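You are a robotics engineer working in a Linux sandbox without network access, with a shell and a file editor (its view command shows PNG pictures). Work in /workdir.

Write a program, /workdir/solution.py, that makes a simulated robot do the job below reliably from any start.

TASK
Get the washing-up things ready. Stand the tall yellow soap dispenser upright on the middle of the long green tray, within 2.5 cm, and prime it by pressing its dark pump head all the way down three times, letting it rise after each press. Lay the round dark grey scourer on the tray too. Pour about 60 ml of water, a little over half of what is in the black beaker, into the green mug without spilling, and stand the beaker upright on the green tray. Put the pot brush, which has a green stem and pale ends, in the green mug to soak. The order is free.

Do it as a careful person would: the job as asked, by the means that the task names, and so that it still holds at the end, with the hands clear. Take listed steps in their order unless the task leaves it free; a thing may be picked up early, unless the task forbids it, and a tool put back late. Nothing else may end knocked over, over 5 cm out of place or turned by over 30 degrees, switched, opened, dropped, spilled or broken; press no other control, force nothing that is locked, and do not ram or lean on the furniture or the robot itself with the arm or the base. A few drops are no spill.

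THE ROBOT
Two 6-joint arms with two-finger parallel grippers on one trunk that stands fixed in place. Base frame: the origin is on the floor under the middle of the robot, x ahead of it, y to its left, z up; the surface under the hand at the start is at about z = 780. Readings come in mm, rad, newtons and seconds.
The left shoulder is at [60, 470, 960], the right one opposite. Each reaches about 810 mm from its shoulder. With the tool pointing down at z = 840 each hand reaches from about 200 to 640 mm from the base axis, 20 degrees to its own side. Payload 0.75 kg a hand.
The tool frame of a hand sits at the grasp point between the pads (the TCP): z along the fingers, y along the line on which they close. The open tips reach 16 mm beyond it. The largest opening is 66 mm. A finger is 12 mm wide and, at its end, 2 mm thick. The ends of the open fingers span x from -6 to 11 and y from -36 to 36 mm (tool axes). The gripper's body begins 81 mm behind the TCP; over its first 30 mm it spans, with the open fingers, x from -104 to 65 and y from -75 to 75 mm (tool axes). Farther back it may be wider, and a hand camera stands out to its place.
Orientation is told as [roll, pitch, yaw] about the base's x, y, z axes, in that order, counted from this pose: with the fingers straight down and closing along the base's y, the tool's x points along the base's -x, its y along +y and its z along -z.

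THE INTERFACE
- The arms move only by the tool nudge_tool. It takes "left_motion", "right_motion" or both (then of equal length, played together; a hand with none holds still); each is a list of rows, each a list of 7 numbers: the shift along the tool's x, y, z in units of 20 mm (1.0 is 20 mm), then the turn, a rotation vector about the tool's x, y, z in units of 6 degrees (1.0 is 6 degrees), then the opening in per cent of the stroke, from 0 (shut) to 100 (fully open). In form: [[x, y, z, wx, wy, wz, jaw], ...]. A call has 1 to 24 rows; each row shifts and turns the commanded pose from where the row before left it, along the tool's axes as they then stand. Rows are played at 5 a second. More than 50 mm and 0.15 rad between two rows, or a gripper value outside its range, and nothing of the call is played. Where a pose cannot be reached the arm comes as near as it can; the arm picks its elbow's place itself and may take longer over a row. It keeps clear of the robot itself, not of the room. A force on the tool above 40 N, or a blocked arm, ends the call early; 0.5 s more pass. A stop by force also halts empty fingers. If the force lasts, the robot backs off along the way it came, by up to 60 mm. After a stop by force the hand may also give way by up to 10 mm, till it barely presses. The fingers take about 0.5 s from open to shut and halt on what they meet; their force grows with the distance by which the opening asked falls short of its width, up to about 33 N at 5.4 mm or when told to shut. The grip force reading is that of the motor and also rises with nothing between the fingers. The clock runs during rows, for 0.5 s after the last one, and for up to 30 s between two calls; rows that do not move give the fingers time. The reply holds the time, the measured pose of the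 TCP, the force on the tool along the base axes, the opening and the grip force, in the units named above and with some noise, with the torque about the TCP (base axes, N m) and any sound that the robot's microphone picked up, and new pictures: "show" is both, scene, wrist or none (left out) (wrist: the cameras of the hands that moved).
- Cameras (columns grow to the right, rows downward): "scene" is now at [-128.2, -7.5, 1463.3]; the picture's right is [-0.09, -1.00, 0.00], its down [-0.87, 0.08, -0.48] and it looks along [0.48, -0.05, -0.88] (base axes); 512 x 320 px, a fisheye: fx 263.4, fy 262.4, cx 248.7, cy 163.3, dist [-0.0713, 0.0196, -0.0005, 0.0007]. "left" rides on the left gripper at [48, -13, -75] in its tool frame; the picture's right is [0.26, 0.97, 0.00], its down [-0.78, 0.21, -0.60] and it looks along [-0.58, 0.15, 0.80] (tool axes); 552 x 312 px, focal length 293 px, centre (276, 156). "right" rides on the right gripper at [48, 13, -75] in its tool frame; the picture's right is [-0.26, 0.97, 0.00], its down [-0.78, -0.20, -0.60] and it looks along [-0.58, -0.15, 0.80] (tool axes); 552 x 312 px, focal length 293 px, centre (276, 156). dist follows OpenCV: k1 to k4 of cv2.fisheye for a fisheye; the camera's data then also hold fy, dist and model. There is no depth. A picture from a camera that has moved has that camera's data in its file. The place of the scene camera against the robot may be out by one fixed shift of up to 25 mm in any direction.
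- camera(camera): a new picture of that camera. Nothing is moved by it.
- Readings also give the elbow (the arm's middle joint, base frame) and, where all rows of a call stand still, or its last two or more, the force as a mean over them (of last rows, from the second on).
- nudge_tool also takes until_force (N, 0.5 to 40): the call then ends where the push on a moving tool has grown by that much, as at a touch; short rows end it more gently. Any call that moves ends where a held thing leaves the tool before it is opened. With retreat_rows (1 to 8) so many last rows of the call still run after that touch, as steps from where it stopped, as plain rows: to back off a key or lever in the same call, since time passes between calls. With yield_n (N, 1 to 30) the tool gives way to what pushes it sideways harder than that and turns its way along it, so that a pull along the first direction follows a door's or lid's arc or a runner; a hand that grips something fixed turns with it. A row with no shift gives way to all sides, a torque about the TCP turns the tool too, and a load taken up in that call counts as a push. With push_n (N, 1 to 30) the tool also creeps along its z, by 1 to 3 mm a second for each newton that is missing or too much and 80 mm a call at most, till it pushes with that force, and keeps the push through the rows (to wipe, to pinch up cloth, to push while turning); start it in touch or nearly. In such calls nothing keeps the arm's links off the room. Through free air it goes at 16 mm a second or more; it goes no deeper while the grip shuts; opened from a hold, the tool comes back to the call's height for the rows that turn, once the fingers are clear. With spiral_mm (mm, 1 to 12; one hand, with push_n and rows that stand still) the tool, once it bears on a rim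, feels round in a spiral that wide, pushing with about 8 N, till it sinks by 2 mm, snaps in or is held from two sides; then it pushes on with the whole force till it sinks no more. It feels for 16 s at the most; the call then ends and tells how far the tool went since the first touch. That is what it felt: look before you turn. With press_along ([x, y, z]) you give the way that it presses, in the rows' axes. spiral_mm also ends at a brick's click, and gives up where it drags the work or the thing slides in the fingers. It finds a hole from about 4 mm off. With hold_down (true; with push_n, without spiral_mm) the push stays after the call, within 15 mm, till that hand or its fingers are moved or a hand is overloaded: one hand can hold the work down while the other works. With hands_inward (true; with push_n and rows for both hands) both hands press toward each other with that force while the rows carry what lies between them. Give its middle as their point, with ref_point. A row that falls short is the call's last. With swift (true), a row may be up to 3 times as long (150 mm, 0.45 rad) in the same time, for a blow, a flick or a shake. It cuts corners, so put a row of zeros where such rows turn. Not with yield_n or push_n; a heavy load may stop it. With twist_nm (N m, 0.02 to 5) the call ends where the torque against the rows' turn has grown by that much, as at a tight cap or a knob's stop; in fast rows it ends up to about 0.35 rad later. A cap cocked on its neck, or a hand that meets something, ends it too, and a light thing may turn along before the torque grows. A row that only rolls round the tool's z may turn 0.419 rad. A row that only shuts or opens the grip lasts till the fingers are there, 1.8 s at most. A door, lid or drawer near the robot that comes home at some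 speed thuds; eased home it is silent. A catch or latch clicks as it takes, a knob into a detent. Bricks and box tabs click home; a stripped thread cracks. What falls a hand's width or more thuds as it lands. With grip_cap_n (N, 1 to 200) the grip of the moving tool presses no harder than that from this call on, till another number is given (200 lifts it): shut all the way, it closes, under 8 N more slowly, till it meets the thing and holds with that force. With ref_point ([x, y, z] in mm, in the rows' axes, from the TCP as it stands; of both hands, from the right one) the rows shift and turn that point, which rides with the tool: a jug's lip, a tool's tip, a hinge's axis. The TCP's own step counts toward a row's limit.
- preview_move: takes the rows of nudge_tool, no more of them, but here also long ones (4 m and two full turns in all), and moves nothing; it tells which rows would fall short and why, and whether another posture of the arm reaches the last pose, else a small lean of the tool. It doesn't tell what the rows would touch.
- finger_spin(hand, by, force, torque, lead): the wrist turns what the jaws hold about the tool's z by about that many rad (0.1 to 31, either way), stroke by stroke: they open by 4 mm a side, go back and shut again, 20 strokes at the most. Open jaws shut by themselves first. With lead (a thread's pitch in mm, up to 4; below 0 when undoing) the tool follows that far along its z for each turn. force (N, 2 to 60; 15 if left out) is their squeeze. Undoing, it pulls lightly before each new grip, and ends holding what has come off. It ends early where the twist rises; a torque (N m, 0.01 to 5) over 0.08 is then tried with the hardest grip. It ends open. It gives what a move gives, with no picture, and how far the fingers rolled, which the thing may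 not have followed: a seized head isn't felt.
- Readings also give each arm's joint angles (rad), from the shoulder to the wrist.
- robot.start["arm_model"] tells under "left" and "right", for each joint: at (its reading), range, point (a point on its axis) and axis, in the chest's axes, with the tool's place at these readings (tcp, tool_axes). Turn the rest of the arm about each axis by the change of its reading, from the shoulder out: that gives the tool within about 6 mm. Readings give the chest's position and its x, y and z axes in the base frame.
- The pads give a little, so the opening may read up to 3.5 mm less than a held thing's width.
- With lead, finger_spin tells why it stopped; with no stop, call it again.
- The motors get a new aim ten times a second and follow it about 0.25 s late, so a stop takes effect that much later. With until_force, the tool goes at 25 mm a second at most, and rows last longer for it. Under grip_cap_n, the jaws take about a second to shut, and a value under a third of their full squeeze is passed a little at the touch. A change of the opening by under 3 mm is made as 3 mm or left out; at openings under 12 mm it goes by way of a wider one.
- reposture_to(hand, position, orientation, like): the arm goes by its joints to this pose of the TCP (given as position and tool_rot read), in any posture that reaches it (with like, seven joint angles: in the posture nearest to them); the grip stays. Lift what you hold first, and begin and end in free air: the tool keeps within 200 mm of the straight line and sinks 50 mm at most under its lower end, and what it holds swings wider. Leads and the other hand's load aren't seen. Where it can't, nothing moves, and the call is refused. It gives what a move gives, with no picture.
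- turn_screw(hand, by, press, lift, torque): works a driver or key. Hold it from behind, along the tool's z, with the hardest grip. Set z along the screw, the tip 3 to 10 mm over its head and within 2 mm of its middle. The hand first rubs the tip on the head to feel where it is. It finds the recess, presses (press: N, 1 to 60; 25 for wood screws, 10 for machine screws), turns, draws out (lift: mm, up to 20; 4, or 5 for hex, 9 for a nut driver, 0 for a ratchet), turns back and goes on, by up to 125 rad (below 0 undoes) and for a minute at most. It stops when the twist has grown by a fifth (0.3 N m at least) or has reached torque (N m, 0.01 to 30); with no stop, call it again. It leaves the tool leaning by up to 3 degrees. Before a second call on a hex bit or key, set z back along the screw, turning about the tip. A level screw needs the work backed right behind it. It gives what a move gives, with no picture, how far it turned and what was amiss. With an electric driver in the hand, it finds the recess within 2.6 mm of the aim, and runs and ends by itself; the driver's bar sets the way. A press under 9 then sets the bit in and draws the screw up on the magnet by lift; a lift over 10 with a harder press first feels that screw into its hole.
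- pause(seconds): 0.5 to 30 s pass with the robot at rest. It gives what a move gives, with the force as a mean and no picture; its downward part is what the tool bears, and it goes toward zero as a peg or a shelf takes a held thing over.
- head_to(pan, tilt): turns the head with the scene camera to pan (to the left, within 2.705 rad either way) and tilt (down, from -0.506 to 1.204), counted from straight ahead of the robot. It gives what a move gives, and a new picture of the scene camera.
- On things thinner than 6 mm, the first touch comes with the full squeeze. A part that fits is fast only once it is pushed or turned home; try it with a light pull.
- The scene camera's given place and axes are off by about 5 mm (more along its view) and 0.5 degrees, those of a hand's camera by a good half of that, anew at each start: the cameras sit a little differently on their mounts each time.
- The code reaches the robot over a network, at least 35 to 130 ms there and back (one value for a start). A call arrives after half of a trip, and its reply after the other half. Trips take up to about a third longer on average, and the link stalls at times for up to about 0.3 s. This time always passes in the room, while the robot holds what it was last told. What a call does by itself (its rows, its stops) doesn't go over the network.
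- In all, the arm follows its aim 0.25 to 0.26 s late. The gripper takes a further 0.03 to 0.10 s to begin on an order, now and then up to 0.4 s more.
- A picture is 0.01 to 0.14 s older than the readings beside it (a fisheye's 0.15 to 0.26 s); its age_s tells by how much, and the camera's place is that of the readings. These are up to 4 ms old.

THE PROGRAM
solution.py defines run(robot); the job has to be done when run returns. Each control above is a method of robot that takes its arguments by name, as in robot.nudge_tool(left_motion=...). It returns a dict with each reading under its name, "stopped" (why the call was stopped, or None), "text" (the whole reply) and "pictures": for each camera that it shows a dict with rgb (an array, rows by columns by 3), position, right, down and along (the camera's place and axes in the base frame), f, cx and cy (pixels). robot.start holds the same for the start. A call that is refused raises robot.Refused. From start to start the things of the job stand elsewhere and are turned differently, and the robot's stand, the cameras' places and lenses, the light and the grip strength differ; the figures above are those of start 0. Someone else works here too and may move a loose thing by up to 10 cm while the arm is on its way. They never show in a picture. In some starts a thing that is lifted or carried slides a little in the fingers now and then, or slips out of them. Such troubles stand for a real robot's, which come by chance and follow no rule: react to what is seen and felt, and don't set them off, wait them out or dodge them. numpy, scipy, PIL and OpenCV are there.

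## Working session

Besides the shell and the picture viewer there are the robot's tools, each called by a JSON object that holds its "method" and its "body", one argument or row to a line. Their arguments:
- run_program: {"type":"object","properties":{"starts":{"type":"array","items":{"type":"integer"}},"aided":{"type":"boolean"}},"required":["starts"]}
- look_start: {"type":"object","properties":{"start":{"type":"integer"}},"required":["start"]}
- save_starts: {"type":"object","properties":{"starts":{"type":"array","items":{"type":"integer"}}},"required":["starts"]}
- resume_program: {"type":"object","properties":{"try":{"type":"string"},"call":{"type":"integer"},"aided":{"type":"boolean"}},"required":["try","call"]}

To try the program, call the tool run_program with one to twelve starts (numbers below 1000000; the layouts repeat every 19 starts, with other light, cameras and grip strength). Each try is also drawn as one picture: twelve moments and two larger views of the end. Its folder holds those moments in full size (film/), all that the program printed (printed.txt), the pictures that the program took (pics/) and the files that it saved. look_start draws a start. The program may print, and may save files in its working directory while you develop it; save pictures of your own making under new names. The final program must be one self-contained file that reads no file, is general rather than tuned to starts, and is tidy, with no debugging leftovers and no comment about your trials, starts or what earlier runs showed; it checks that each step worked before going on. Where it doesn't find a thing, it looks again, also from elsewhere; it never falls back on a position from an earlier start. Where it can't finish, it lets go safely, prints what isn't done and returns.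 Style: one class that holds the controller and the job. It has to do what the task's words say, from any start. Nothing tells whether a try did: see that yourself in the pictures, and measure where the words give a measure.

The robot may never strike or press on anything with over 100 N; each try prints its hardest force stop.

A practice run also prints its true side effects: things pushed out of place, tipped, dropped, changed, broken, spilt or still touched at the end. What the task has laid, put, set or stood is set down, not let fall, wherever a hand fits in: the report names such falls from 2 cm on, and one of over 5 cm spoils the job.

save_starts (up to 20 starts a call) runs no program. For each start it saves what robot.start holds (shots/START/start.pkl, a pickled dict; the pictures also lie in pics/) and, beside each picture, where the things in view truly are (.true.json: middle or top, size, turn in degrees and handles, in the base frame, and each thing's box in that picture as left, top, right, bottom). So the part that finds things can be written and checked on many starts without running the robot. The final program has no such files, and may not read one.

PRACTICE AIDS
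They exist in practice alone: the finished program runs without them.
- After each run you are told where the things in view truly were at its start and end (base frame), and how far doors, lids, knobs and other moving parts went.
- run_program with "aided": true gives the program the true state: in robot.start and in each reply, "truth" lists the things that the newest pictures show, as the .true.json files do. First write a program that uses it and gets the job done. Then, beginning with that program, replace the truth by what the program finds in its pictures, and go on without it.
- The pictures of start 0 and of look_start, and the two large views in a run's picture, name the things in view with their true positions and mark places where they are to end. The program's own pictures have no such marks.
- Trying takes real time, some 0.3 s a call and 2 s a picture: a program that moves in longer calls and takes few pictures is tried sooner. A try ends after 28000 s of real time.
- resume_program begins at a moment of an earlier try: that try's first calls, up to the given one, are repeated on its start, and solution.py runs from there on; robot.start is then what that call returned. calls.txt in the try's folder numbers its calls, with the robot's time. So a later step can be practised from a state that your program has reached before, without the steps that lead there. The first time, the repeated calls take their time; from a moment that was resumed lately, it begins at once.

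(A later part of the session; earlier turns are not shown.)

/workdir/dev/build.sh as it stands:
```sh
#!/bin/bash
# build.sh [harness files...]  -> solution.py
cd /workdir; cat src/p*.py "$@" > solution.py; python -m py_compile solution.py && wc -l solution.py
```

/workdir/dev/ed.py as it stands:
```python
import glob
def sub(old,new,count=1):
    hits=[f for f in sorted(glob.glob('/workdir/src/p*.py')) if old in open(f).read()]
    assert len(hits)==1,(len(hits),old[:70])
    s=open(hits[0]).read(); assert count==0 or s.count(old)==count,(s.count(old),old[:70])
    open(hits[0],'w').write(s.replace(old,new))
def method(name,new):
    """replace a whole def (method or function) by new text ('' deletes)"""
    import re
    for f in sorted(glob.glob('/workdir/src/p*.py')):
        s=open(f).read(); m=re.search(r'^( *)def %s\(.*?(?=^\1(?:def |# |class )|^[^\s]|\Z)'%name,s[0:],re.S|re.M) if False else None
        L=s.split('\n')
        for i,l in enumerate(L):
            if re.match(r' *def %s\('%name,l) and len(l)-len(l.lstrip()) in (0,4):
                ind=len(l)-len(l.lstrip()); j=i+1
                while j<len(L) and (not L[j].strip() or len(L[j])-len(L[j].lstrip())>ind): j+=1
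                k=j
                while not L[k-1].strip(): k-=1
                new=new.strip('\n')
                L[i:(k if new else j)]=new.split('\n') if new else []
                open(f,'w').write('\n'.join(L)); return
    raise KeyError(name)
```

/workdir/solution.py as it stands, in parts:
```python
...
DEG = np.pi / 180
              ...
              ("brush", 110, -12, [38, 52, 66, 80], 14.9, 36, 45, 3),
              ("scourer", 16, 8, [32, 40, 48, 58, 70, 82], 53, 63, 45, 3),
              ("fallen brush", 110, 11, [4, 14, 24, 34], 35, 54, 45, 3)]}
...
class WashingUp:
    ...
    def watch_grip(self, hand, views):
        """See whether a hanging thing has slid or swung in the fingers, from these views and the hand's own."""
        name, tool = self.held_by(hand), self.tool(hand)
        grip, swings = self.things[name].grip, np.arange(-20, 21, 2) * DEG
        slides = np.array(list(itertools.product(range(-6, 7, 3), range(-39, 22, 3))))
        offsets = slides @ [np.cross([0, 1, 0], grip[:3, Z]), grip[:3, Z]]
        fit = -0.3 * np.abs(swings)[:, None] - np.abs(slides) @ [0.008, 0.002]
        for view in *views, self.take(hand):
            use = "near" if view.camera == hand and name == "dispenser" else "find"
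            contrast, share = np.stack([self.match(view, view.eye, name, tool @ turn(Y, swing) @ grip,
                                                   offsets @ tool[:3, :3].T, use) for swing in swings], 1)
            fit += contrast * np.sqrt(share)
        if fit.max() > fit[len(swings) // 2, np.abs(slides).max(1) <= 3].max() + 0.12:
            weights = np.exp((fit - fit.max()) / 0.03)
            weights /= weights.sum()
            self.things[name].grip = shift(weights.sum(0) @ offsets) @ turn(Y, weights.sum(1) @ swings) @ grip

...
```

```bash
cd /workdir; cat src/p5_move.py src/p6_plan.py
```

```text
    # Moving

    def joints(self, hand):
        """The joint angles as they read."""
        return np.delete(self.readings[hand + "_joint angles"], 2)

    def joint_errors(self, hand):
        return self.state[SLOT[hand + " joints"]]

    def pose_at(self, hand, joints):
        """Where the tool truly is when the joints read so."""
        return forward(hand, joints + self.joint_errors(hand))

    def misreading(self, hand, joints, errors):
        """What takes a pose on the hand from where it reads to where it is."""
        return forward(hand, joints + errors) @ np.linalg.inv(forward(hand, joints))

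    def read_pose(self, hand):
        roll, pitch, yaw = self.readings[hand + "_tool_rot"]
        return shift(self.readings[hand + "_position"]) @ turn(Z, yaw) @ turn(Y, pitch) @ turn(X, roll) @ turn(Y, np.pi)

    def tool(self, hand):
        return self.misreading(hand, self.joints(hand), self.joint_errors(hand)) @ self.read_pose(hand)

    def solve(self, hand, poses):
        """The joint readings that truly bring the tool to these poses; NaN where none do."""
        joints = inverse(hand, poses) - self.joint_errors(hand)
        joints[~np.all((joints > JOINT_LOW + 0.04) & (joints < JOINT_HIGH - 0.04), -1)] = np.nan
        return joints

    def follow(self, hand, poses):
        """The joint path from where the arm is through poses."""
        path = self.solve(hand, poses)
        if not np.all(np.abs(np.diff([self.joints(hand), *path], axis=0)) < 1.6):
            raise Setback(f"the {hand} hand cannot reach its goal")
        return path

    def commands_for(self, hand, start, path):
        """The commands under which the soft joints follow a path."""
        arm, commands = self.arms[hand], []
        reaches = np.linalg.norm((place_of(forward(hand, path)) - SHOULDER[hand])[:, :2], axis=1)
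        for before, joints, reach in zip([start, *path], path, reaches):
            arm.sliding = np.clip(arm.sliding + (joints - before) / (0.2 * DEG), -1, 1)
            command = (joints + arm.trim[0] - reach * SAG_BY_REACH
                       + arm.sliding * (arm.trim[1] + FRICTION + reach * FRICTION_BY_REACH))
            commands.append(np.clip(command, JOINT_LOW + 0.01, JOINT_HIGH - 0.01))
        return np.array(commands)

    def by_turns(self, hand, path):
        """The path with shoulder and elbow taking turns wherever they work against each other at a stretch.

        The force reading includes the joints' friction, and that of both at once would stop the arm.
        """
        both, rows = np.array([0, 1, 1, 0, 0, 0]), [self.joints(hand)]
        for joints in path:
            shoulder, elbow = (joints - rows[-1])[1:3] / DEG
            hard = self.arms[hand].stopped or (self.held_by(hand) == "dispenser" and shoulder < -0.1)
            if joints[2] < (80 if hard else 43) * DEG and min(shoulder, elbow) < -0.1 and max(shoulder, elbow) > -0.3:
                lifted = np.where(both, np.minimum(rows[-1], joints), joints)
                rows.extend(np.repeat([rows[-1] - 0.5 * DEG * both, lifted - 0.5 * DEG * both, lifted], 2, 0))
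            rows.append(joints)
        return np.array(rows[1:])

    def rows_for(self, hand, commands, swift=False):
        """Joint commands as rows for the robot, split where they are too long."""
        arm = self.arms[hand]
        poses = [forward(hand, arm.command)]
        for start, end in zip([arm.command, *commands], commands):
            step = to_vector(np.linalg.inv(poses[-1]) @ forward(hand, end))
            length = max(np.linalg.norm(step[:3]) / 46, np.linalg.norm(step[3:]) / 0.14)
            poses.extend(forward(hand, np.linspace(start, end, int(length / (3 if swift else 1)) + 2)[1:]))
        steps = to_vector(np.linalg.inv(poses[:-1]) @ np.array(poses[1:])) / np.repeat([20, 6 * DEG], 3)
        return np.column_stack([steps, np.full(len(steps), arm.jaw)]).tolist()

    def in_reach(self, hand, commands):
        """Whether the robot expects to play all of some swift commands."""
        return "fall short" not in self.robot.preview_move(**{hand + "_motion": self.rows_for(hand, commands, True)})["text"]

    def send(self, hand, commands, **options):
        """Play joint commands, one a row; tell whether all were played."""
        arm, rows = self.arms[hand], self.rows_for(hand, commands, **options)
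        for first in range(0, len(rows), 24):
            self.readings = self.robot.nudge_tool(**{hand + "_motion": rows[first:first + 24]}, **options)
            arm.stopped = bool(self.readings["stopped"])
            if arm.stopped or any("out of reach" in key for key in self.readings):
                arm.command, arm.sliding = self.joints(hand), np.zeros(6)
                with contextlib.suppress(self.robot.Refused):
                    self.assume(hand, self.commands_for(hand, arm.command, arm.command[None])[0])
                return False
        arm.command = commands[-1]
        return True

    def glide(self, hand, path, pace, free=True):
        """Follow a joint path at pace (mm a row), easing in and out; in free air, learn from the miss."""
        path = refine(np.vstack([self.joints(hand), path]), 0.02)
        poses = forward(hand, path)
        steps = to_vector(np.linalg.inv(poses[:-1]) @ poses[1:])
        effort = np.max([np.linalg.norm(steps[:, :3], axis=1) / pace,
                         np.linalg.norm(steps[:, 3:], axis=1) / (0.04 + 0.002 * pace),
                         np.abs(np.diff(path, axis=0)).max(1) / 0.13], 0)
        rows = np.r_[0, np.cumsum(effort + 1e-6)]
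        marks = np.linspace(0, rows[-1], int(rows[-1] / (9 if self.held_by(hand) else 19)) + 2)
        for start, end in zip(marks, marks[1:]):
            count = int(end - start) + (3 if end - start > 2 else 2)
            speeds = np.minimum(np.minimum(np.arange(count), np.arange(count)[::-1]) + 0.7, 3)
            progress = start + (end - start) * np.cumsum(speeds) / speeds.sum()
            piece = np.column_stack([np.interp(progress, rows, angles) for angles in path.T])
            played = self.send(hand, self.commands_for(hand, self.joints(hand), self.by_turns(hand, piece)))
            self.check_hold(hand)
            if not played:
                return False
        if free:
            arm, miss = self.arms[hand], path[-1] - self.joints(hand)
            miss = np.clip(miss, -1.5 * DEG, 1.5 * DEG)
            arm.trim = np.clip(arm.trim + [0.6 * miss, 0.25 * miss * arm.sliding], *TRIM_RANGE)
        return True

    def miss(self, hand, pose):
        return np.linalg.norm(place_of(self.tool(hand) - pose))

    def move_to(self, hand, pose, pace, free=False):
        """Move straight to a pose; a stop on the way gets another go, and more as long as the tool gains ground."""
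        left = np.inf
        while not self.glide(hand, self.follow(hand, between(self.tool(hand), pose)), pace, free):
            before, left = left, self.miss(hand, pose)
            if left > before - 3:
                raise Setback(f"the {hand} hand is held up")

    def home_in(self, hand, pose, within):
        """In free air, go on correcting till the tool is that near to a pose, or at length twice that."""
        for allowed in np.linspace(within, 2 * within, 5):
            if self.miss(hand, pose) < allowed:
                return
            self.move_to(hand, pose, 10, free=True)
        if self.miss(hand, pose) > max(2 * within, 7):
            raise Setback(f"the {hand} hand does not get to its goal")

    def sink(self, hand, step, reach):
        """Lower the aim step by step; after each, yield how far the tool has sunk, lags, and just went."""
        start, aim, sunk = self.tool(hand), self.joints(hand), 0.0
        for depth in np.arange(step, reach, step):
            path = inverse(hand, shift(0, 0, [-depth]) @ start) - self.joint_errors(hand)
            if not np.all(np.abs(path - aim) < 0.5) or not self.send(hand, self.commands_for(hand, aim, path)):
                return
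            aim, before, sunk = path[-1], sunk, place_of(start - self.tool(hand))[Z]
            yield sunk, depth - sunk, sunk - before

    def set_jaw(self, hand, width):
        """Open or shut the fingers to a width, and tell the width that they come to."""
        arm = self.arms[hand]
        arm.jaw = float(np.clip(100 * width / OPENING, 0, 100))
        self.send(hand, np.tile(arm.command, (3, 1)))
        return self.readings[hand + "_width"]

    def rest_joints(self, hand):
        return self.solve(hand, aimed([290, 470 * SIDE[hand], TABLE + 400], 0, np.pi / 2))

    def assume(self, hand, joints):
        """Command a posture outright, so that later rows are counted from a known pose."""
        pose = forward(hand, joints)
        angles = Rotation.from_matrix((pose @ turn(Y, np.pi))[:3, :3]).as_euler("xyz")
        self.readings = self.robot.reposture_to(hand=hand, position=place_of(pose).tolist(), orientation=angles.tolist(),
                                                like=np.insert(joints, 2, 0).tolist())
        self.arms[hand].command = self.joints(hand) if self.readings["stopped"] else joints

    # Planning

    def layout(self):
        """The stance of each thing that stands somewhere known."""
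        return {name: self.stance(name) for name in self.standing()}

    def held_by(self, hand):
        return next((name for name, thing in self.things.items() if thing.hand == hand), None)

    def clutter_gap(self, points):
        """How far points are from whatever else the pictures have shown on the table."""
        if self.room is None:
            relief = self.relief.reshape(len(RELIEF_GRID[X]), -1, 1)
            self.room = ndimage.distance_transform_edt(np.arange(1, 40) * RELIEF_STEP >= relief) * RELIEF_STEP
        cells = (points - [RELIEF_GRID[X][0], RELIEF_GRID[Y][0], TABLE]) / RELIEF_STEP
        inside = np.clip(cells, 0, np.subtract(self.room.shape, 1))
        nearest = tuple(np.moveaxis(inside.round().astype(int), -1, 0))
        return self.room[nearest] + RELIEF_STEP * np.linalg.norm(cells - inside, axis=-1)

    def crowding(self, centres, reaches, layout):
        """The cost of balls (..., count, 3) that come near the things of a layout."""
        cost = np.zeros(centres.shape[:-2])
        for name, stance in layout.items():
            x, y, z = np.moveaxis(transform(np.linalg.inv(stance), centres), -1, 0)
            gaps = [np.hypot(np.maximum(np.hypot(x - middle, y) - radius, 0), z - np.clip(z, bottom, top))
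                    for middle, radius, bottom, top in COLUMNS[name]]
            if name == "tray":
                gaps = [np.hypot(beyond_rim(stance, centres), np.maximum(z - HEIGHT[name], 0)) + 5]
            cost += nearness((np.min(gaps, 0) - reaches).min(-1)) * (0.4 if name == "tray" else 1)
        return cost

    def risk(self, hand, joints, layout, slack=0.0, load=False):
        """The cost of postures by how near the arm, and with load what it holds, comes to anything."""
        centres, radii = self.balls(hand, joints, load)
        reaches = radii * np.where(np.arange(len(radii)) < len(HAND_BALLS) + 9, 1.4, 1) + 4 + slack
        floor = centres[..., Z] - self.table_top() - 1.25 * radii - slack
        clutter = (self.clutter_gap(centres) - reaches).min(-1)
        others, other_radii = (part[::3] for part in self.balls(OTHER[hand], self.joints(OTHER[hand])))
        apart = np.linalg.norm(centres[..., ::3, None, :] - others, axis=-1) - other_radii - radii[::3, None] - 90
        body = np.minimum(np.linalg.norm(np.maximum(centres[..., [X, Z]] - PLATFORM, 0), axis=-1),
                          np.linalg.norm(centres[..., :2] - MAST[:2], axis=-1) - MAST[2]) - radii - 4
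        return (self.crowding(centres, reaches, layout) + excess(-floor.min(-1), 0, 3) + excess(-clutter, -5, 12)
                + nearness(apart.min((-2, -1))) + nearness(body.min(-1)))

    def rate(self, hand, poses, layout):
        """Rate options that are each a run of tool poses (hold, option, step); failures bring in some chance."""
        joints = self.solve(hand, poses)
        possible = ~np.isnan(joints).any((2, 3))
        runs, cost = joints[possible], np.full(possible.shape, np.inf)
        if len(runs):
            jumps = excess(np.abs(np.diff(runs, axis=1)).max(-1), 0.6, 0.3).sum(1)
            cost[possible] = (self.risk(hand, runs, layout) + strain(runs)).max(1) + jumps
        cost += 0.5 * self.failures[self.task] * self.random.random(cost.shape)
        return SimpleNamespace(cost=cost, joints=np.nan_to_num(joints), poses=poses)

    def stops_at(self, hand, name, holds, point, layout, azimuths=None):
        """Ways to have a thing stand at a point in the hand: lifted, standing, and with the hand drawn back."""
        azimuths = bearing(hand, point) + AZIMUTHS if azimuths is None else azimuths
        poses = shift(point) @ turn(Z, azimuths) @ holds[:, None]
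        in_mug = name in BRUSHES and np.linalg.norm(point - place_of(layout["mug"])) < 25
        runs = np.stack([shift(0, 0, HEIGHT["mug"] + 35 if in_mug else GRASPS[name].hover) @ poses, poses,
                         poses @ shift(0, 0, -STAND_OFF)], 2)
        stops = self.rate(hand, runs, {other: layout[other] for other in layout
                                       if other != name and not (in_mug and other == "mug")})
        stops.cost += 0.3 * (1 - np.cos(azimuths - bearing(hand, point)))
        return stops

    def stops_to_pour(self, hand, holds, layout):
        """Ways to wait beside the mug, low if there is room, and to tip the beaker forward or to one side."""
        mug, others = place_of(layout["mug"]), {name: layout[name] for name in layout if name != "beaker"}
        azimuths, sides, heights = (grid.ravel() for grid in np.meshgrid(
            bearing(hand, mug) + AZIMUTHS, POUR_SIDES, [CARRY_HEIGHT, HEIGHT["mug"]]))
        headings = (azimuths + sides)[:, None]
        beakers = np.concatenate([beside(mug, headings, np.column_stack([heights, 0 * heights + HEIGHT["mug"]])),
                                  pouring(mug, headings, np.array([38, 57, 76]) * DEG, POUR_GAP)], 1)
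        stops = self.rate(hand, beakers @ turn(Z, -sides)[:, None] @ holds[:, None, None], others)
        stops.cost += (self.crowding(transform(beakers[:, 0], np.array([[0, 0, 20], [0, 0, 70]])), 36, others)
                       + (sides / (60 * DEG)) ** 2 + 1.5 * (heights > CARRY_HEIGHT)
                       + excess(-stops.joints[:, :, 2:, 2].min(2), -55 * DEG, 10 * DEG))
        stops.headings, stops.sides = azimuths + sides, sides
        return stops

    def choose(self, chain, joints=None):
        """The best first of some stops that follow each other with one hold: (cost, hold, option)."""
        def change(before, after):
            return 0.4 * (before[..., 3] - after[..., 3]) ** 2

        cost = chain[-1].cost
        for stops, later in zip(chain[-2::-1], chain[::-1]):
            cost = stops.cost + (change(stops.joints[:, :, None, 0], later.joints[:, None, :, 0]) + cost[:, None]).min(2)
        if joints is not None:
            cost = cost + change(joints, chain[0].joints[:, :, 0])
        return cost.min(), *np.unravel_index(cost.argmin(), cost.shape)

    def plan_move(self, name, goal, layout, pour, hands=HANDS):
        """The best hand and grasp to bring a thing to a goal, by way of the mug if it is to be poured."""
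        plans = []
        for hand in hands:
            holds, stance = holds_on(name), layout[name]
            yaw = np.arctan2(stance[Y, X], stance[X, X])
            azimuths = {"brush": np.array([yaw, yaw + np.pi]), "fallen brush": np.array([yaw])}.get(name)
            chain = [self.stops_at(hand, name, LYING @ holds if name == "fallen brush" else holds, place_of(stance),
                                   layout, azimuths),
                     self.stops_at(hand, name, holds, goal, layout)]
            if name == "dispenser":
                chain[0].cost += excess(np.linalg.norm((place_of(stance) - SHOULDER[hand])[:2]), LIFTING_REACH, 35)
            if pour and np.isfinite(self.choose(chain)[0]):
                chain.insert(1, self.stops_to_pour(hand, holds, layout))
            cost, hold, option = self.choose(chain)
            plans.append(SimpleNamespace(cost=cost, name=name, hand=hand, pour=pour, origin=place_of(stance),
                                         grasp=chain[0].poses[hold, option, 1], ready=chain[0].joints[hold, option, 2]))
        return min(plans, key=lambda plan: plan.cost)

    def plan_press(self, layout, hands=HANDS):
        """The best hand and pose to set shut fingertips on the pump head."""
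        stance, plans = layout["dispenser"], []
        head = transform(stance, np.array([[3, 0, HEIGHT["dispenser"]]]))[0]
        dips = np.arange(15, 61, 9)[:, None] * DEG
        for hand in hands:
            azimuths = bearing(hand, head) + AZIMUTHS
            poses = aimed(head, azimuths, dips) @ shift(-TIP)
            stops = self.rate(hand, shift(0, 0, [35, -30]) @ poses[:, :, None],
                              {name: layout[name] for name in layout if name != "dispenser"})
            over_nozzle = np.maximum(-np.cos(azimuths - np.arctan2(stance[Y, X], stance[X, X])), 0)
            stops.cost += excess(-dips, -40 * DEG, 20 * DEG) * (1 + over_nozzle)
            cost, dip, option = self.choose([stops])
            plans.append(SimpleNamespace(cost=cost, hand=hand, ready=stops.joints[dip, option, 0], origin=place_of(stance),
                                         touch=poses[dip, option]))
        return min(plans, key=lambda plan: plan.cost)

    def has_room(self, name, layout, spots, radius):
        """Whether the table is bare within a radius of each spot."""
        others = {other: layout[other] for other in layout if other not in (name, "tray")}
        return ((self.crowding(spots[:, None] + [0, 0, 10], radius - 10, others) < 0.4)
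                & (self.clutter_gap(spots) > radius) & (beyond_rim(layout["tray"], spots) > radius))

    def free_spots(self, name, layout):
        """Points on the table where a thing can stand with room around it."""
        spots = np.array([(x, y, self.table_top()) for x in range(300, 561, 50) for y in range(-300, 301, 50)])
        roomy = self.has_room(name, layout, spots, 60)
        if not roomy.any():
            raise Setback(f"there is no room for the {name}")
        return spots[roomy]

    def viewpoint(self, hand, point, distance):
        """The best posture from which the hand's camera sees a point between the fingertips: (cost, joints)."""
        eye = EYE * [1, SIDE[hand], 1]
        ray = unit([0, 0, TIP[Z]] - eye)
        stretch, drop, swing = (grid.ravel() for grid in np.meshgrid(
            [1, 1.2, 1.45, 1.75], np.arange(-8, 33, 8) * DEG, np.arange(-45, 46, 15) * DEG))
        poses = (aimed(point, bearing(hand, point) + swing, VIEW_DIP - drop + np.arctan2(-ray[X], ray[Z]))
                 @ shift(-eye - distance * stretch[:, None] * ray))
        layout = self.layout()
        stops = self.rate(hand, poses[None, :, None], layout)
        sight = point + np.linspace(0.1, 1, 14)[:, None] * (transform(poses, eye[None]) - point)
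        hiding = {name: stance for name, stance in layout.items()
                  if name != "tray" and np.linalg.norm((place_of(stance) - point)[:2]) > 30}
        centres, radii = self.balls(OTHER[hand], self.joints(OTHER[hand]), load=True)
        past_arm = (np.linalg.norm(sight[:, :, None] - centres, axis=-1) - radii).min((1, 2))
        stops.cost += (np.minimum(self.crowding(sight, 15, hiding), 5) + np.minimum(excess(-past_arm, -45, 15), 9)
                       + 2 * (stretch - 1) + (drop / (13 * DEG)) ** 2 + (swing / (50 * DEG)) ** 2)
        cost, _, option = self.choose([stops], self.joints(hand))
        return cost, stops.joints[0, option, 0]

    def route(self, hand, goal):
        """The safest short joint path to a goal, by a net of waypoints; what is held stays low and upright."""
        ends, name = np.array([self.joints(hand), goal]), self.held_by(hand)
        first, last = self.pose_at(hand, ends)
        shares = np.r_[np.zeros(11), np.ones(11), self.random.uniform(0.1, 0.9, 40 if name else 24)]
        offsets = np.column_stack([self.random.normal(0, 55, (len(shares), 2)), self.random.uniform(0, 240, len(shares))])
        offsets[:4] = offsets[11:15] = np.outer([35, 75, 125, 190], [0, 0, 1])
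        poses = shift(place_of(first) + shares[:, None] * place_of(last - first) + offsets)
        if name:
            poses[np.r_[4:7, 15:18, 38:62], Z, 3] = self.table_top() + CARRY_HEIGHT + self.hold_of(hand)[Z, 3]
        swing = to_vector(last @ np.linalg.inv(first))[3:]
        poses[:, :3, :3] = Rotation.from_rotvec(shares[:, None] * swing).as_matrix() @ first[:3, :3]
        nodes = np.vstack([ends, self.rest_joints(hand), self.solve(hand, poses)])
        nodes = nodes[~np.isnan(nodes).any(1)]
        starts, stops = np.triu_indices(len(nodes), 1)
        places = place_of(forward(hand, nodes))
        lengths = np.maximum(np.linalg.norm(places[stops] - places[starts], axis=1),
                             150 * np.abs(nodes[stops] - nodes[starts]).max(1))
        counts = (lengths / 28).astype(int) + 1
        edge = np.repeat(np.arange(len(counts)), counts)
        along = (np.arange(len(edge)) - np.repeat(np.cumsum(counts) - counts, counts) + 0.5) / counts[edge]
        samples = nodes[starts[edge]] + along[:, None] * (nodes[stops] - nodes[starts])[edge]
        cost = 0.3 + self.risk(hand, samples, self.layout(), slack=10, load=True) + 0.3 * strain(samples)
        if name:
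            stances = self.pose_at(hand, samples) @ self.things[name].grip
            cost += 0.8 * np.clip((stances[:, Z, 3] - self.table_top() - GRASPS[name].hover) / 30, 0, 1)
            if name != "brush":
                cost += excess(np.arccos(np.minimum(stances[:, Z, Z], 1)), 3 * DEG, 4 * DEG)
        net = np.zeros((len(nodes), len(nodes)))
        net[starts, stops] = net[stops, starts] = 0.1 + np.bincount(edge, cost) * lengths / counts / 100
        if name == "dispenser":
            heavy = excess(np.linalg.norm((places - SHOULDER[hand])[:, :2], axis=1), LIFTING_REACH, 130)
            net += np.maximum(nodes[:, None, 1] - nodes[:, 1], 0) / DEG * np.maximum(heavy[:, None], heavy)
        onward = csgraph.dijkstra(net.T, indices=1, return_predecessors=True)[1]
        order = [0]
        while order[-1] != 1:
            order.append(onward[order[-1]])
        return nodes[order[1:]]

    def goal_of(self, name, layout, side):
        """Where a thing's foot belongs; side (+1, -1) tells at which end of the tray the beaker stands."""
        if name in BRUSHES:
            return place_of(layout["mug"]) + [0, 0, FLOOR]
        along = layout["tray"][:3, X] * np.sign(layout["tray"][Y, X])
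        return place_of(layout["tray"]) + [0, 0, FLOOR] + along * side * TRAY_END * {"beaker": 1, "scourer": -1}.get(name, 0)

    def plan_order(self, todo, layout, side, known):
        """The cost of moving all these things in the best order, and the plan for the first of them."""
        if todo and todo not in known:
            ways = []
            for name in sorted(todo):
                if name not in BRUSHES or not self.must_pour() or "beaker" not in todo:
                    goal = self.goal_of(name, layout, side)
                    plan = self.plan_move(name, goal, layout, name == "beaker" and self.must_pour())
                    later = self.plan_order(todo - {name}, {**layout, name: shift(goal)}, side, known)[0]
                    cost = min(plan.cost, RELAY_COST[name == "scourer"] + 2)
                    ways.append((cost * (1 + 0.01 * len(todo)) + later, plan))
            known[todo] = min(ways, key=lambda way: way[0])
        return known.get(todo, (0, None))

    def plan_relay(self, name, goal, layout, pour):
        """The best spot on the table from which a thing can go on to a goal in a second move: (cost, plan, spot)."""
        spots, ways = self.free_spots(name, layout), []
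        for spot in spots[np.argsort(np.linalg.norm(spots[:, :2] - [430, 0], axis=1))[:14]]:
            for early in {pour, False}:
                first = self.plan_move(name, spot, layout, early)
                second = self.plan_move(name, goal, {**layout, name: shift(spot)}, pour and not early)
                ways.append((first.cost + second.cost + RELAY_COST[name == "scourer"] + second.pour, first, spot))
        return min(ways, key=lambda way: way[0])
```

```bash
cd /workdir; cat src/p7_job.py; cat dev/hlog.py
```

```text
    # Handling

    def check_hold(self, hand):
        """Make sure that the fingers still hold what they held, and as they held it."""
        name = self.held_by(hand)
        if not name or -4 < self.readings[hand + "_width"] - self.arms[hand].width < 0.9:
            return
        thing, self.arms[hand].width = self.things[name], self.readings[hand + "_width"]
        if self.arms[hand].width < 4:
            self.settle(name, self.stance(name), 40)
            thing.dropped = thing.doubtful = True
            raise Setback(f"the {name} has slipped from the fingers")
        thing.grip = thing.grip @ shift(0, 0, -SLIDE)
        raise Setback(f"the {name} has slid in the fingers")

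    def travel(self, hand, goal):
        """Go to a posture by the safest route; a stop on the last bit of the way is left to the next step."""
        for _ in range(3):
            played = self.glide(hand, self.route(hand, goal), 18 if self.held_by(hand) else 32)
            if played or np.abs(self.joints(hand) - goal).max() < 0.25 and self.miss(hand, self.pose_at(hand, goal)) < 30:
                return
        raise Setback(f"the {hand} arm is held up")

    def park(self, hand):
        if np.abs(self.joints(hand) - self.rest_joints(hand)).max() > 0.15:
            self.travel(hand, self.rest_joints(hand))
        if self.arms[hand].jaw < 100:
            self.set_jaw(hand, OPENING)

    def inspect(self, hands, point, distance):
        """Look at a point with the hand that has the better view of it."""
        (cost, joints), hand = min(((self.viewpoint(hand, point, distance), hand) for hand in hands),
                                   key=lambda choice: choice[0][0])
        if cost > HOPELESS:
            raise Setback("there is no place to look from")
        self.travel(hand, joints)
        return self.look(hand)

    def middle_of(self, name):
        return place_of(self.stance(name)) + [0, 0, HEIGHT[name] / 2]

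    def examine(self, hand, name, distance):
        """Take a close look at a thing, which has to be there."""
        view = self.inspect([hand], self.middle_of(name), distance)
        if name not in view.seen:
            self.things[name].doubtful = True
            raise Setback(f"the {name} is not where it seemed to be")
        return view

    def confirm(self, names, busy):
        """See where some things are now and how the busy hand's load hangs; the other hand helps where needed."""
        views, hanging = [self.look("scene")], self.held_by(busy) in HANGING
        if hanging or set(names) - set(views[0].seen):
            point = self.middle_of(names[0]) if names else place_of(self.stance(self.held_by(busy)))
            with contextlib.suppress(Setback):
                views.append(self.inspect([OTHER[busy]], point, 340))
            self.park(OTHER[busy])
            views[0] = self.look("scene")
        unseen = set(names).difference(*(view.seen for view in views))
        if unseen:
            raise Setback(f"the {unseen.pop()} is not to be seen")
        if hanging:
            self.watch_grip(busy, views)

    def aim(self, plan):
        """The planned grasp, corrected by what the hand's camera shows now."""
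        seen = plan.name in self.look(plan.hand).seen
        moved = place_of(self.stance(plan.name)) - plan.origin
        if not seen or np.linalg.norm(moved) > 15:
            raise Setback(f"the {plan.name} is no longer where it was")
        return shift(moved) @ plan.grasp

    def pick_up(self, plan):
        """Take hold of a thing and lift it."""
        hand, name, arm, manner = plan.hand, plan.name, self.arms[plan.hand], GRASPS[plan.name]
        self.travel(hand, plan.ready)
        self.look("scene")
        self.home_in(hand, self.aim(plan) @ shift(0, 0, min(manner.short, 0) - 34), 1.5)
        grasp = self.aim(plan)
        arm.release, arm.bare_trim = OPENING, arm.trim
        self.move_to(hand, grasp, 7)
        if self.miss(hand, grasp) > 8 or abs(self.set_jaw(hand, 0) - manner.width) > 6:
            raise Setback(f"the {name} is not between the fingers")
        arm.width, arm.release = self.readings[hand + "_width"], manner.release
        grip = np.linalg.inv(self.tool(hand)) @ self.stance(name)
        if name == "fallen brush":
            name, grip = self.rename(name, "brush"), grip @ LYING @ turn(Z, np.pi / 2)
        off_centre = transform(grip, np.array([[0, 0, manner.height]]))[0, Y]
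        self.things[name].hand, self.things[name].grip = hand, shift(0, -off_centre, 0) @ grip
        self.home_in(hand, shift(0, 0, CARRY_HEIGHT) @ self.tool(hand), 8)
        view = self.look("scene")
        if name in HANGING:
            self.watch_grip(hand, [view])

    def hold_of(self, hand):
        """The tool's pose on what it holds, in a frame at the foot whose x is the tool's azimuth."""
        hold = np.linalg.inv(self.things[self.held_by(hand)].grip)
        return turn(Z, np.arctan2(hold[X, Y], hold[Y, Y])) @ hold

    def hover(self, hand, bases, stops_for):
        """Carry what is held to the best of some stops, again if their bases have moved: (stops, option)."""
        for _ in range(4):
            stops, before = stops_for(), self.layout()
            cost, _, option = self.choose([stops], self.joints(hand))
            if cost > HOPELESS:
                raise Setback(f"the {hand} hand cannot get to its goal")
            self.travel(hand, stops.joints[0, option, 0])
            self.confirm(bases, hand)
            stops = stops_for()
            if stops.cost[0, option] < cost + 5 and all(
                    np.linalg.norm(place_of(self.stance(base) - before[base])) < 8 for base in bases):
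                return stops, option
        raise Setback("things do not stay in their places")

    def put_down(self, hand, goal):
        """Carry what is held to goal() and stand it there."""
        name = self.held_by(hand)
        bases = [base for base in ("mug", "tray") if base in self.known() and self.rests_on(base, goal())]
        stops, option = self.hover(hand, bases, lambda: self.stops_at(
            hand, name, self.hold_of(hand)[None], goal(), self.layout()))
        standing = stops.poses[0, option, 1]
        height = max([place_of(self.tool(hand) - standing)[Z]] + [HEIGHT[base] + 7 for base in bases])
        self.home_in(hand, shift(0, 0, height) @ standing, GRASPS[name].leeway)
        self.move_to(hand, shift(0, 0, min(height, 28)) @ standing, 8)
        self.lower(hand)

    def lower(self, hand):
        """Lower what is held till it stands, and let go."""
        name = self.held_by(hand)
        commands, stalls = [self.arms[hand].command], 0
        for _, lag, went in self.sink(hand, 4, place_of(self.stance(name))[Z] - TABLE + SLIDE + 28):
            commands.append(self.arms[hand].command)
            stalls = stalls + 1 if went < 1.6 else 0
            due = place_of(self.stance(name))[Z] < self.table_top() + FLOOR + 7
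            if stalls >= 2 and lag > (8 if due else 26):
                break
        else:
            self.check_hold(hand)
            raise Setback(f"the {name} has not come to stand")
        self.send(hand, [commands[-stalls - 1]])
        self.settle(name, self.stance(name), 4)
        self.things[name].dropped = False
        self.let_go(hand)

    def let_go(self, hand):
        """Open the fingers, and draw them back from what they are around."""
        arm = self.arms[hand]
        self.set_jaw(hand, arm.release)
        arm.release, arm.trim = None, arm.bare_trim
        self.move_to(hand, self.tool(hand) @ shift(0, 0, -STAND_OFF), 9)

    def set_aside(self, hand):
        """Stand what is held on the table: right where it is if there is room, else on a free spot."""
        name, layout = self.held_by(hand), self.layout()
        stance = self.stance(name)
        below = np.r_[place_of(stance)[:2], self.table_top()]
        lowered = self.solve(hand, shift(below - place_of(stance)) @ self.tool(hand))
        if (stance[Z, Z] > 0.99 and self.has_room(name, layout, below[None], 40)[0]
                and not np.isnan(lowered).any() and self.risk(hand, lowered, layout) < 6):
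            return self.lower(hand)
        spots = self.free_spots(name, layout)
        costs = [self.choose([self.stops_at(hand, name, self.hold_of(hand)[None], spot, layout)], self.joints(hand))[0]
                 + np.linalg.norm(spot - below) / 200 for spot in spots]
        self.put_down(hand, lambda: spots[np.argmin(costs)])

    def pour(self, hand, in_beaker):
        """Tip the held beaker over the mug, briskly so that the water does not cling, and right it again."""
        stops, option = self.hover(hand, ["mug"], lambda: self.stops_to_pour(hand, self.hold_of(hand)[None], self.layout()))
        mug, heading = place_of(self.stance("mug")), stops.headings[option]
        hold = turn(Z, -stops.sides[option]) @ self.hold_of(hand)
        upright = beside(mug, heading, HEIGHT["mug"]) @ hold
        low = brim_tilt(in_beaker) - 9 * DEG
        high = brim_tilt(in_beaker - PORTION + self.in_mug) + POUR_LEAD
        down, up = np.arange(high, low, -POUR_RATES[0])[::-1], np.r_[np.arange(high, low, -POUR_RATES[1]), low]
        self.move_to(hand, upright, 12, free=True)
        try:
            self.home_in(hand, pouring(mug, heading, low, POUR_GAP) @ hold, 2.5)
            self.look("scene")
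            if np.linalg.norm(place_of(self.stance("mug")) - mug) > 10:
                raise Setback("the beaker's lip is not over the mug")
            path = self.follow(hand, pouring(mug, heading, np.r_[down, up], POUR_GAP + np.r_[0 * down, 6 * (up < high)]) @ hold)
            commands = self.commands_for(hand, self.joints(hand), path)
            if not self.in_reach(hand, commands):
                raise Setback("the pour is out of reach")
            self.pours, self.in_mug, self.gauged = self.pours + 1, PORTION, False
            self.send(hand, commands, swift=True)
        finally:
            self.move_to(hand, upright, 12)

    def bring(self, plan, goal):
        """Move a thing to goal(), and pour from it on the way if that is the plan."""
        hand, name = plan.hand, plan.name
        if name not in BRUSHES:
            self.inspect([hand], goal() + [0, 0, 30], 360)
        if name in BRUSHES or plan.pour:
            self.examine(hand, "mug", 320)
        view = self.examine(hand, name, 270)
        in_beaker = self.water_in(view, name) if plan.pour else 0
        plan = self.plan_move(name, goal(), self.layout(), plan.pour, [hand])
        if plan.cost > HOPELESS or in_beaker is None:
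            raise Setback(f"the {name} cannot be taken as planned")
        self.arms[hand].goal = goal
        self.pick_up(plan)
        if plan.pour:
            self.pour(hand, in_beaker)
        self.put_down(hand, goal)

    def deliver(self, plan, goal):
        """Bring a thing to goal(), or first to a handier spot on the table if the direct move is a poor one."""
        if plan.cost > max(RELAY_COST):
            cost, first, spot = self.plan_relay(plan.name, goal(), self.layout(), plan.pour)
            if cost < plan.cost:
                return self.bring(first, lambda: spot)
        self.bring(plan, goal)

    def press(self, hand, touch):
        """Press the pump head down till it stops, and let it rise."""
        self.home_in(hand, shift(0, 0, 14) @ touch, 2.5)
        height, bottomed = place_of(self.tool(hand) - touch)[Z], False
        for sunk, lag, went in self.sink(hand, 8, 120):
            bottomed = lag > 40 and went < 1.2
            if bottomed or sunk - height > PUMP_TRAVEL + 14:
                break
        depth = place_of(touch - self.tool(hand))[Z]
        self.move_to(hand, shift(0, 0, 28) @ touch, 8)
        if not bottomed or depth < PUMP_TRAVEL / 2:
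            raise Setback("the pump head has not gone down")
        self.presses += 1

    def prime(self):
        hand = self.plan_press(self.layout()).hand
        self.examine(hand, "dispenser", 330)
        plan = self.plan_press(self.layout(), [hand])
        if plan.cost > HOPELESS:
            raise Setback("the pump head is out of reach")
        self.set_jaw(hand, 0)
        self.travel(hand, plan.ready)
        self.confirm(["dispenser"], hand)
        moved = place_of(self.stance("dispenser")) - plan.origin
        if np.linalg.norm(moved) > 10:
            raise Setback("the dispenser is no longer where it was")
        while self.presses < PRESSES:
            self.press(hand, shift(moved) @ plan.touch)

    # The job

    def must_pour(self):
        return self.in_mug < PORTION - 12 and self.pours < 3

    def in_place(self, name):
        base = "mug" if name == "brush" else "tray"
        if not {name, base} <= set(self.known()) or name == "fallen brush" or self.things[name].dropped and base == "tray":
            return False
        point = place_of(self.stance(name))
        if name == "dispenser":
            return np.linalg.norm((point - place_of(self.stance(base)))[:2]) < 18
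        return self.rests_on(base, point, 24)

    def undone(self):
        jobs = [f"the {name} is not in its place" for name in self.things if name in GRASPS and not self.in_place(name)]
        if abs(self.in_mug - PORTION) > 12:
            jobs.append(f"the mug holds about {self.in_mug:.0f} ml")
        if self.presses < PRESSES:
            jobs.append(f"the pump has been pressed {self.presses} times")
        return jobs

    def seek(self, name):
        """Look for a thing with the hands' cameras: where it was, and then all over the table."""
        thing = self.things[name]
        points = [self.middle_of(name)] * thing.found + [np.array([440, y, TABLE]) for y in (0, 200, -200, 380, -400)]
        for number, point in enumerate(points):
            view = self.inspect(HANDS, point, 450 if number else 330)
            self.park(view.camera)
            if any(self.things[seen] is thing for seen in view.seen):
                return
            thing.doubtful = thing.found
        self.failures[name] += 2

    def take_stock(self):
        """With both arms out of the way, see where everything is and how much water the mug holds."""
        seen = self.look("scene").seen
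        for name in list(self.things):
            if name in self.things and name not in seen and self.failures[name] < MOST_FAILURES:
                self.seek(name)
        if not self.gauged and "mug" in self.known():
            view = self.inspect(HANDS, self.middle_of("mug"), 240)
            self.park(view.camera)
            water = self.water_in(view, "mug")
            self.in_mug, self.gauged = self.in_mug if water is None else water, True

    def next_step(self):
        """Do the next piece of the job; tell whether there was one."""
        layout, known = self.layout(), self.known()
        wanted = [name for name in self.things if name in GRASPS and self.failures[name] < MOST_FAILURES
                  and (not self.in_place(name) or name == "beaker" and self.must_pour())]
        watered = not self.must_pour() or "beaker" in known or "beaker" not in wanted
        todo = frozenset(name for name in wanted if {name, "tray"} <= set(known) and (name not in BRUSHES or watered)
                         and ("mug" in known or name not in BRUSHES and (name != "beaker" or not self.must_pour())))
        if todo:
            taken = [side for side in (1, -1) for name in ("beaker", "scourer") if self.in_place(name)
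                     and np.linalg.norm(place_of(layout[name]) - self.goal_of(name, layout, side)) < TRAY_END]
            (_, plan), side = min(((self.plan_order(todo, layout, side, {}), side) for side in taken[:1] or (1, -1)),
                                  key=lambda choice: choice[0][0])
            self.task = plan.name
            self.deliver(plan, lambda: self.goal_of(plan.name, self.layout(), side))
        elif self.presses < PRESSES and self.in_place("dispenser") and self.failures["pump"] < MOST_FAILURES:
            self.task = "pump"
            self.prime()
        else:
            return bool(wanted) and max(self.failures["tray"], self.failures["mug"]) < MOST_FAILURES
        return True

    def clear_hands(self):
        """Stand down whatever is held, a hanging thing if possible at its goal, and bring both arms to rest."""
        for hand in HANDS:
            if self.held_by(hand) in HANGING and self.failures[self.task] <= 3:
                self.watch_grip(hand, [self.look("scene")])
                self.put_down(hand, self.arms[hand].goal)
            elif self.held_by(hand):
                self.set_aside(hand)
            elif self.arms[hand].release:
                self.let_go(hand)
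        for hand in HANDS:
            self.park(hand)

    def get_ready(self):
        """Rest the arms, turn the head to the table, and let all three cameras see it."""
        for hand in HANDS:
            self.assume(hand, self.rest_joints(hand))
        self.readings = self.robot.head_to(pan=0.0, tilt=HEAD_TILT)
        self.look("scene")
        self.ready = True
        for hand in HANDS:
            self.sight_fingers(hand)
        for hand in HANDS:
            self.inspect([hand], np.array([460, 70 * SIDE[hand], TABLE + 20]), 470)
            self.park(hand)

    def give_up(self):
        """Leave off safely: lower what is still held where it is, and draw the arms back."""
        for hand in HANDS if self.ready else ():
            with contextlib.suppress(Setback, self.robot.Refused):
                if self.held_by(hand):
                    self.lower(hand)
                elif self.arms[hand].release:
                    self.let_go(hand)
                self.park(hand)

    def run(self):
        for _ in range(MOST_ROUNDS):
            try:
                if not self.ready:
                    self.get_ready()
                self.clear_hands()
                self.take_stock()
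                if not self.next_step():
                    break
            except (Setback, self.robot.Refused) as setback:
                self.failures[self.task] += 1
                print(f"Trying again: {setback}.")
        else:
            self.give_up()
        print("Not done: " + "; ".join(self.undone()) + "." if self.undone() else "All is done.")


def run(robot):
    WashingUp(robot).run()


# ---- development wrapper (logs, pictures); not part of the final program
import pickle, time, traceback, os
np.set_printoptions(precision=1, suppress=True, linewidth=220)
TN={'soap dispenser':'dispenser','sponge tray':'tray','tea mug':'mug','beaker':'beaker','pot brush':'brush','steel scourer':'scourer','soap pump':'pump'}
class Spy:
    def __init__(s,robot): s.r=robot; s.start=robot.start; s.Refused=robot.Refused; s.calls=[]; s.truth={}; s.n=0; s.see(robot.start)
    def see(s,rep):
        for t in rep.get('truth',[]):
            if t['name'] in TN: s.truth[TN[t['name']]]=t
    def __getattr__(s,k):
        def f(**kw):
            rep=getattr(s.r,k)(**kw); s.n+=1; s.see(rep); s.last=rep
            s.calls.append((k,kw,{a:b for a,b in rep.items() if a not in('pictures',)}))
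            if rep.get('stopped') or any('out of reach' in a for a in rep): LOG('  STOP',rep.get('stopped'),[a for a in rep if 'out of reach' in a]); NOTE.append(f"stop@{s.n}:{str(rep.get('stopped'))[:12]}")
            snd=[l for l in rep.get('text','').split('\n') if 'sound' in l or 'heard' in l]
            if snd: LOG('  SOUND',snd); NOTE.append(f'sound@{s.n}')
            watch(rep)
            return rep
        return f
PREV={}
def watch(rep):
    w=W[0]
    if w is None: return
    keep=w.readings
    if 'left_position' in rep: w.readings=rep
    for t in rep.get('truth',[]):
        n=TN.get(t['name'])
        if n=='brush' and n not in w.things: n='fallen brush'
        if n not in w.things: continue
        h=w.things[n].hand; c=np.array(t['centre'],float); tilt=t.get('tilt',0)
        if h: c=transform(np.linalg.inv(w.tool(h)),c[None])[0] if 0 else c-transform(w.stance(n),np.array([[0,0,HEIGHT[n]/2]]))[0]; tilt=tilt-np.arccos(min(w.stance(n)[2,2],1))/DEG
        p=PREV.get(n)
        if h and p and p[0]!=h: p=PREV[n]=(h,p[1]-transform(w.stance(n),np.array([[0,0,HEIGHT[n]/2]]))[0]*[1,1,0]-[0,0,w.table_top()+w.things[n].lift+HEIGHT[n]/2],0)
        if p is None or p[0]!=h: PREV[n]=(h,c,tilt); continue
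        if np.linalg.norm(c-p[1])>(7 if h else 3) or abs(tilt-p[2])>5:
            LOG('  TRUE',n,'in hand' if h else 'loose',c-p[1],'tilt',float(tilt),'w',rep.get(str(h)+'_width'),'z',float(t['centre'][2]-TABLE-HEIGHT[n]/2)); PREV[n]=(h,c,tilt)
            if np.linalg.norm(c-p[1])>9: NOTE.append(f"{'slid' if h else 'moved'}:{n[:3]}@{w.robot.n}:{np.linalg.norm(c-p[1]):.0f}")
    w.readings=keep
LINES=[]; NOTE=[]; W=[None]
def LOG(*a): LINES.append(f'{W[0].robot.n:3d} '+' '.join(f'{x:.1f}' if isinstance(x,float) else str(x) for x in a))
def tpos(t,n):
    c=np.array(t['centre'][:2],float); y=t['yaw']*DEG
    return c-15*np.array([np.cos(y),np.sin(y)])*(n=='mug')
def overlay(w,view):
    im=np.uint8(255*(view.rgb[...,::-1]/255)**.75).copy(); cam=w.camera_pose(view,w.state)
    e=np.uint8(view.owner==len(PARTS)); im[(e-cv2.erode(e,None))>0]=(0,0,255)
    for n in w.things:
        if not w.things[n].found: continue
        for use in('find','turn'):
            for col,P,N,m in w.outline(view,cam,n,w.stance(n),use,70):
                u,d=project(view,cam,P)
                for p,v in zip(u,w.in_sight(view,n,u,d)):
                    if v: im[int(p[1]+.5),int(p[0]+.5)]=(255,255,0) if n in view.seen else (255,0,255)
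    return im
class Dev(WashingUp):
    def look(s,camera):
        before={n:place_of(s.stance(n)) for n in s.standing()}
        v=super().look(camera); cam=s.camera_pose(v,s.state); T=s.robot.truth
        sc=' '.join('%s%s%.2f/%.1f'%(n[:3],' ' if n in v.seen else '!',*m) for n in s.standing() for m in [s.match(v,cam,n,s.stance(n))] if m[1]>.2)
        mv=[f'{n} {place_of(s.stance(n))-before[n]}' for n in before if n in s.things and np.linalg.norm(place_of(s.stance(n))-before[n])>9]
        err=''
        if all(n.split()[-1] in T and s.things[n].found for n in s.things):
            E={n:place_of(s.stance(n))[:2]-tpos(T[n.split()[-1]],n) for n in s.things}; m=np.median(list(E.values()),0); err=' | '+' '.join(f'{n[:3]}{e-m}' for n,e in E.items() if np.linalg.norm(e-m)>4 or s.things[n].hand)
        LOG('look',camera,sc,err,*(['MOVED',mv] if mv else []))
        os.makedirs('ov',exist_ok=True); cv2.imwrite(f'ov/{s.robot.n:03d}_{camera}.jpg',overlay(s,v),[1,92])
        s.pics.append((s.robot.n,camera,s.robot.last,s.readings,s.state.copy(),s.doubt.copy(),{n:dict(vars(t)) for n,t in s.things.items()}))
        return v
    def sight_fingers(s,h):
        super().sight_fingers(h); LOG('seat',h,s.state[SLOT[h]][:3])
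    def take(s,camera):
        v=s.last_view=super().take(camera); return v
    def watch_grip(s,hand,views):
        import copy
        n=s.held_by(hand); g=s.things[n].grip; a=s.stance(n); tool=s.tool(hand); super().watch_grip(hand,views); b=s.stance(n); T=s.robot.truth; txt=''; c=None
        if n in T:
            E=[place_of(s.stance(k))[:2]-tpos(T[k],k) for k in s.standing() if k in T]; H={'dispenser':215}.get(n,HEIGHT[n])
            c=np.array(T[n]['centre'])+[*np.median(E,0),s.table_top()-TABLE]; txt=f"centre err {transform(a,np.array([[0,0,H/2]]))[0]-c} -> {transform(b,np.array([[0,0,H/2]]))[0]-c} true tilt {T[n].get('tilt',0)} est {np.arccos(min(1,b[2,2]))/DEG:.0f}"
        LOG('  grip',n,[v.camera for v in views],*([] if s.things[n].grip is g else ['CHANGED foot',place_of(b-a),to_vector(np.linalg.inv(a)@b)[3:]/DEG]),txt)
        if s.things[n].grip is not g: NOTE.append(f'regrip:{n[:3]}@{s.robot.n}:{np.linalg.norm(place_of(b-a)):.0f}')
        own=s.last_view; own.seen=[n]; cv2.imwrite(f'ov/{s.robot.n:03d}_{hand}_held.jpg',overlay(s,own),[1,92])
        slim=[SimpleNamespace(**{k:x for k,x in vars(v).items() if k not in('rgb','shades','colours','depth','owner')},rgb=np.uint8(v.rgb),depth=np.float16(v.depth),owner=np.int8(v.owner),colours={k:np.float16(x) for k,x in v.colours.items() if k in [p.colour for p in PARTS[n]]}) for v in [*views,own]]
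        os.makedirs('grips',exist_ok=True); pickle.dump((hand,n,tool,g,slim,c,T.get(n,{}).get('tilt',0)),open(f'grips/{s.robot.n:03d}.pkl','wb'))
    def water_in(s,v,n):
        r=super().water_in(v,n); LOG('water',n,r); NOTE.append(f'{n} {r and round(r,1)}ml'); return r
    def glide(s,hand,path,pace,free=True):
        r=super().glide(hand,path,pace,free); m=place_of(s.tool(hand)-s.pose_at(hand,np.atleast_2d(path)[-1]))
        LOG(' glide',hand[0],len(path),'at',place_of(s.tool(hand)).round(),'miss',m,'q',(s.joints(hand)/DEG).round(),'w',s.readings[hand+'_width']); return r
    def sink(s,hand,step,reach):
        p=place_of(s.tool(hand)); o=[]
        try:
            for x in super().sink(hand,step,reach): o.append(round(float(x[2]),1)); yield x
        finally: LOG(' sink',o,'drift',place_of(s.tool(hand))-p,'z',float(place_of(s.stance(s.held_by(hand)))[2]-TABLE-s.state[SLOT['table']][0]) if s.held_by(hand) else '','F',s.readings[hand+'_force'])
    def set_jaw(s,hand,w):
        r=super().set_jaw(hand,w); LOG(' jaw',hand[0],w,r); return r
def dump(s,name):
    d={k:v for k,v in vars(s).items() if k not in('robot','pics','last_view')}; d['arms']={h:SimpleNamespace(**{**vars(a),'goal':None}) for h,a in s.arms.items()}
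    pickle.dump(d,open(name,'wb'))
def restore(robot,name,cls=None):
    w=W[0]=(cls or Dev)(Spy(robot)); w.pics=[]; vars(w).update(pickle.load(open(name,'rb'))); return w
def finish(w):
    print(*NOTE,f'calls {w.robot.n} t {w.readings["t"]:.0f} cpu {time.process_time():.0f}')
    open('log.txt','w').write('\n'.join(LINES)+'\n'); pickle.dump((w.robot.calls,w.pics),open('log.pkl','wb'))
def wrap(k):
    def f(s,*a):
        if k in('pour','take_stock','put_down','pick_up'): os.makedirs('st',exist_ok=True); dump(s,f'st/{s.robot.n}_{k}.pkl')
        d=[(f'{x.name if hasattr(x,"name") else ""} {x.hand} cost {x.cost:.1f} dip {np.arcsin(-x.grasp[2,2])/DEG:.0f}' if isinstance(x,SimpleNamespace) else x) for x in a if isinstance(x,(str,float,SimpleNamespace))]
        LOG(k.upper(),*d)
        if k=='bring': NOTE.append(a[0].name[:3]+a[0].hand[0].upper())
        try: return getattr(WashingUp,k)(s,*a)
        except Setback as e: LOG('SETBACK in',k,e); raise
    setattr(Dev,k,f)
for k in('bring','pick_up','put_down','pour','press','prime','seek','confirm','let_go','take_stock','set_aside','lower','examine'): wrap(k)
def run(robot):
    w=W[0]=Dev(Spy(robot)); w.pics=[]; t0=time.process_time()
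    try: w.run()
    except Exception: LOG(traceback.format_exc()); print(traceback.format_exc()[-600:])
    finally:
        finish(w)
```

```bash
cd /workdir; cat > /tmp/e.py <<'E'
exec(open('/workdir/dev/ed.py').read())
sub('("scourer", 16, 8, [32, 40, 48, 58, 70, 82], 53, 63, 45, 3)','("scourer", 16, 8, [32, 40, 48, 58, 70, 82], 53, 62, 45, 3)')
sub("np.arange(-20, 21, 2) * DEG","np.arange(-24, 25, 2) * DEG")
sub(".max() + 0.12:",".max() + (0.12 if len(views) > 1 else 0.22):")
E
python /tmp/e.py; dev/build.sh dev/hlog.py; grep -n "0.12 if" solution.py
```

```text
1735 solution.py
709:        if fit.max() > fit[len(swings) // 2, np.abs(slides).max(1) <= 3].max() + (0.12 if len(views) > 1 else 0.22):
```

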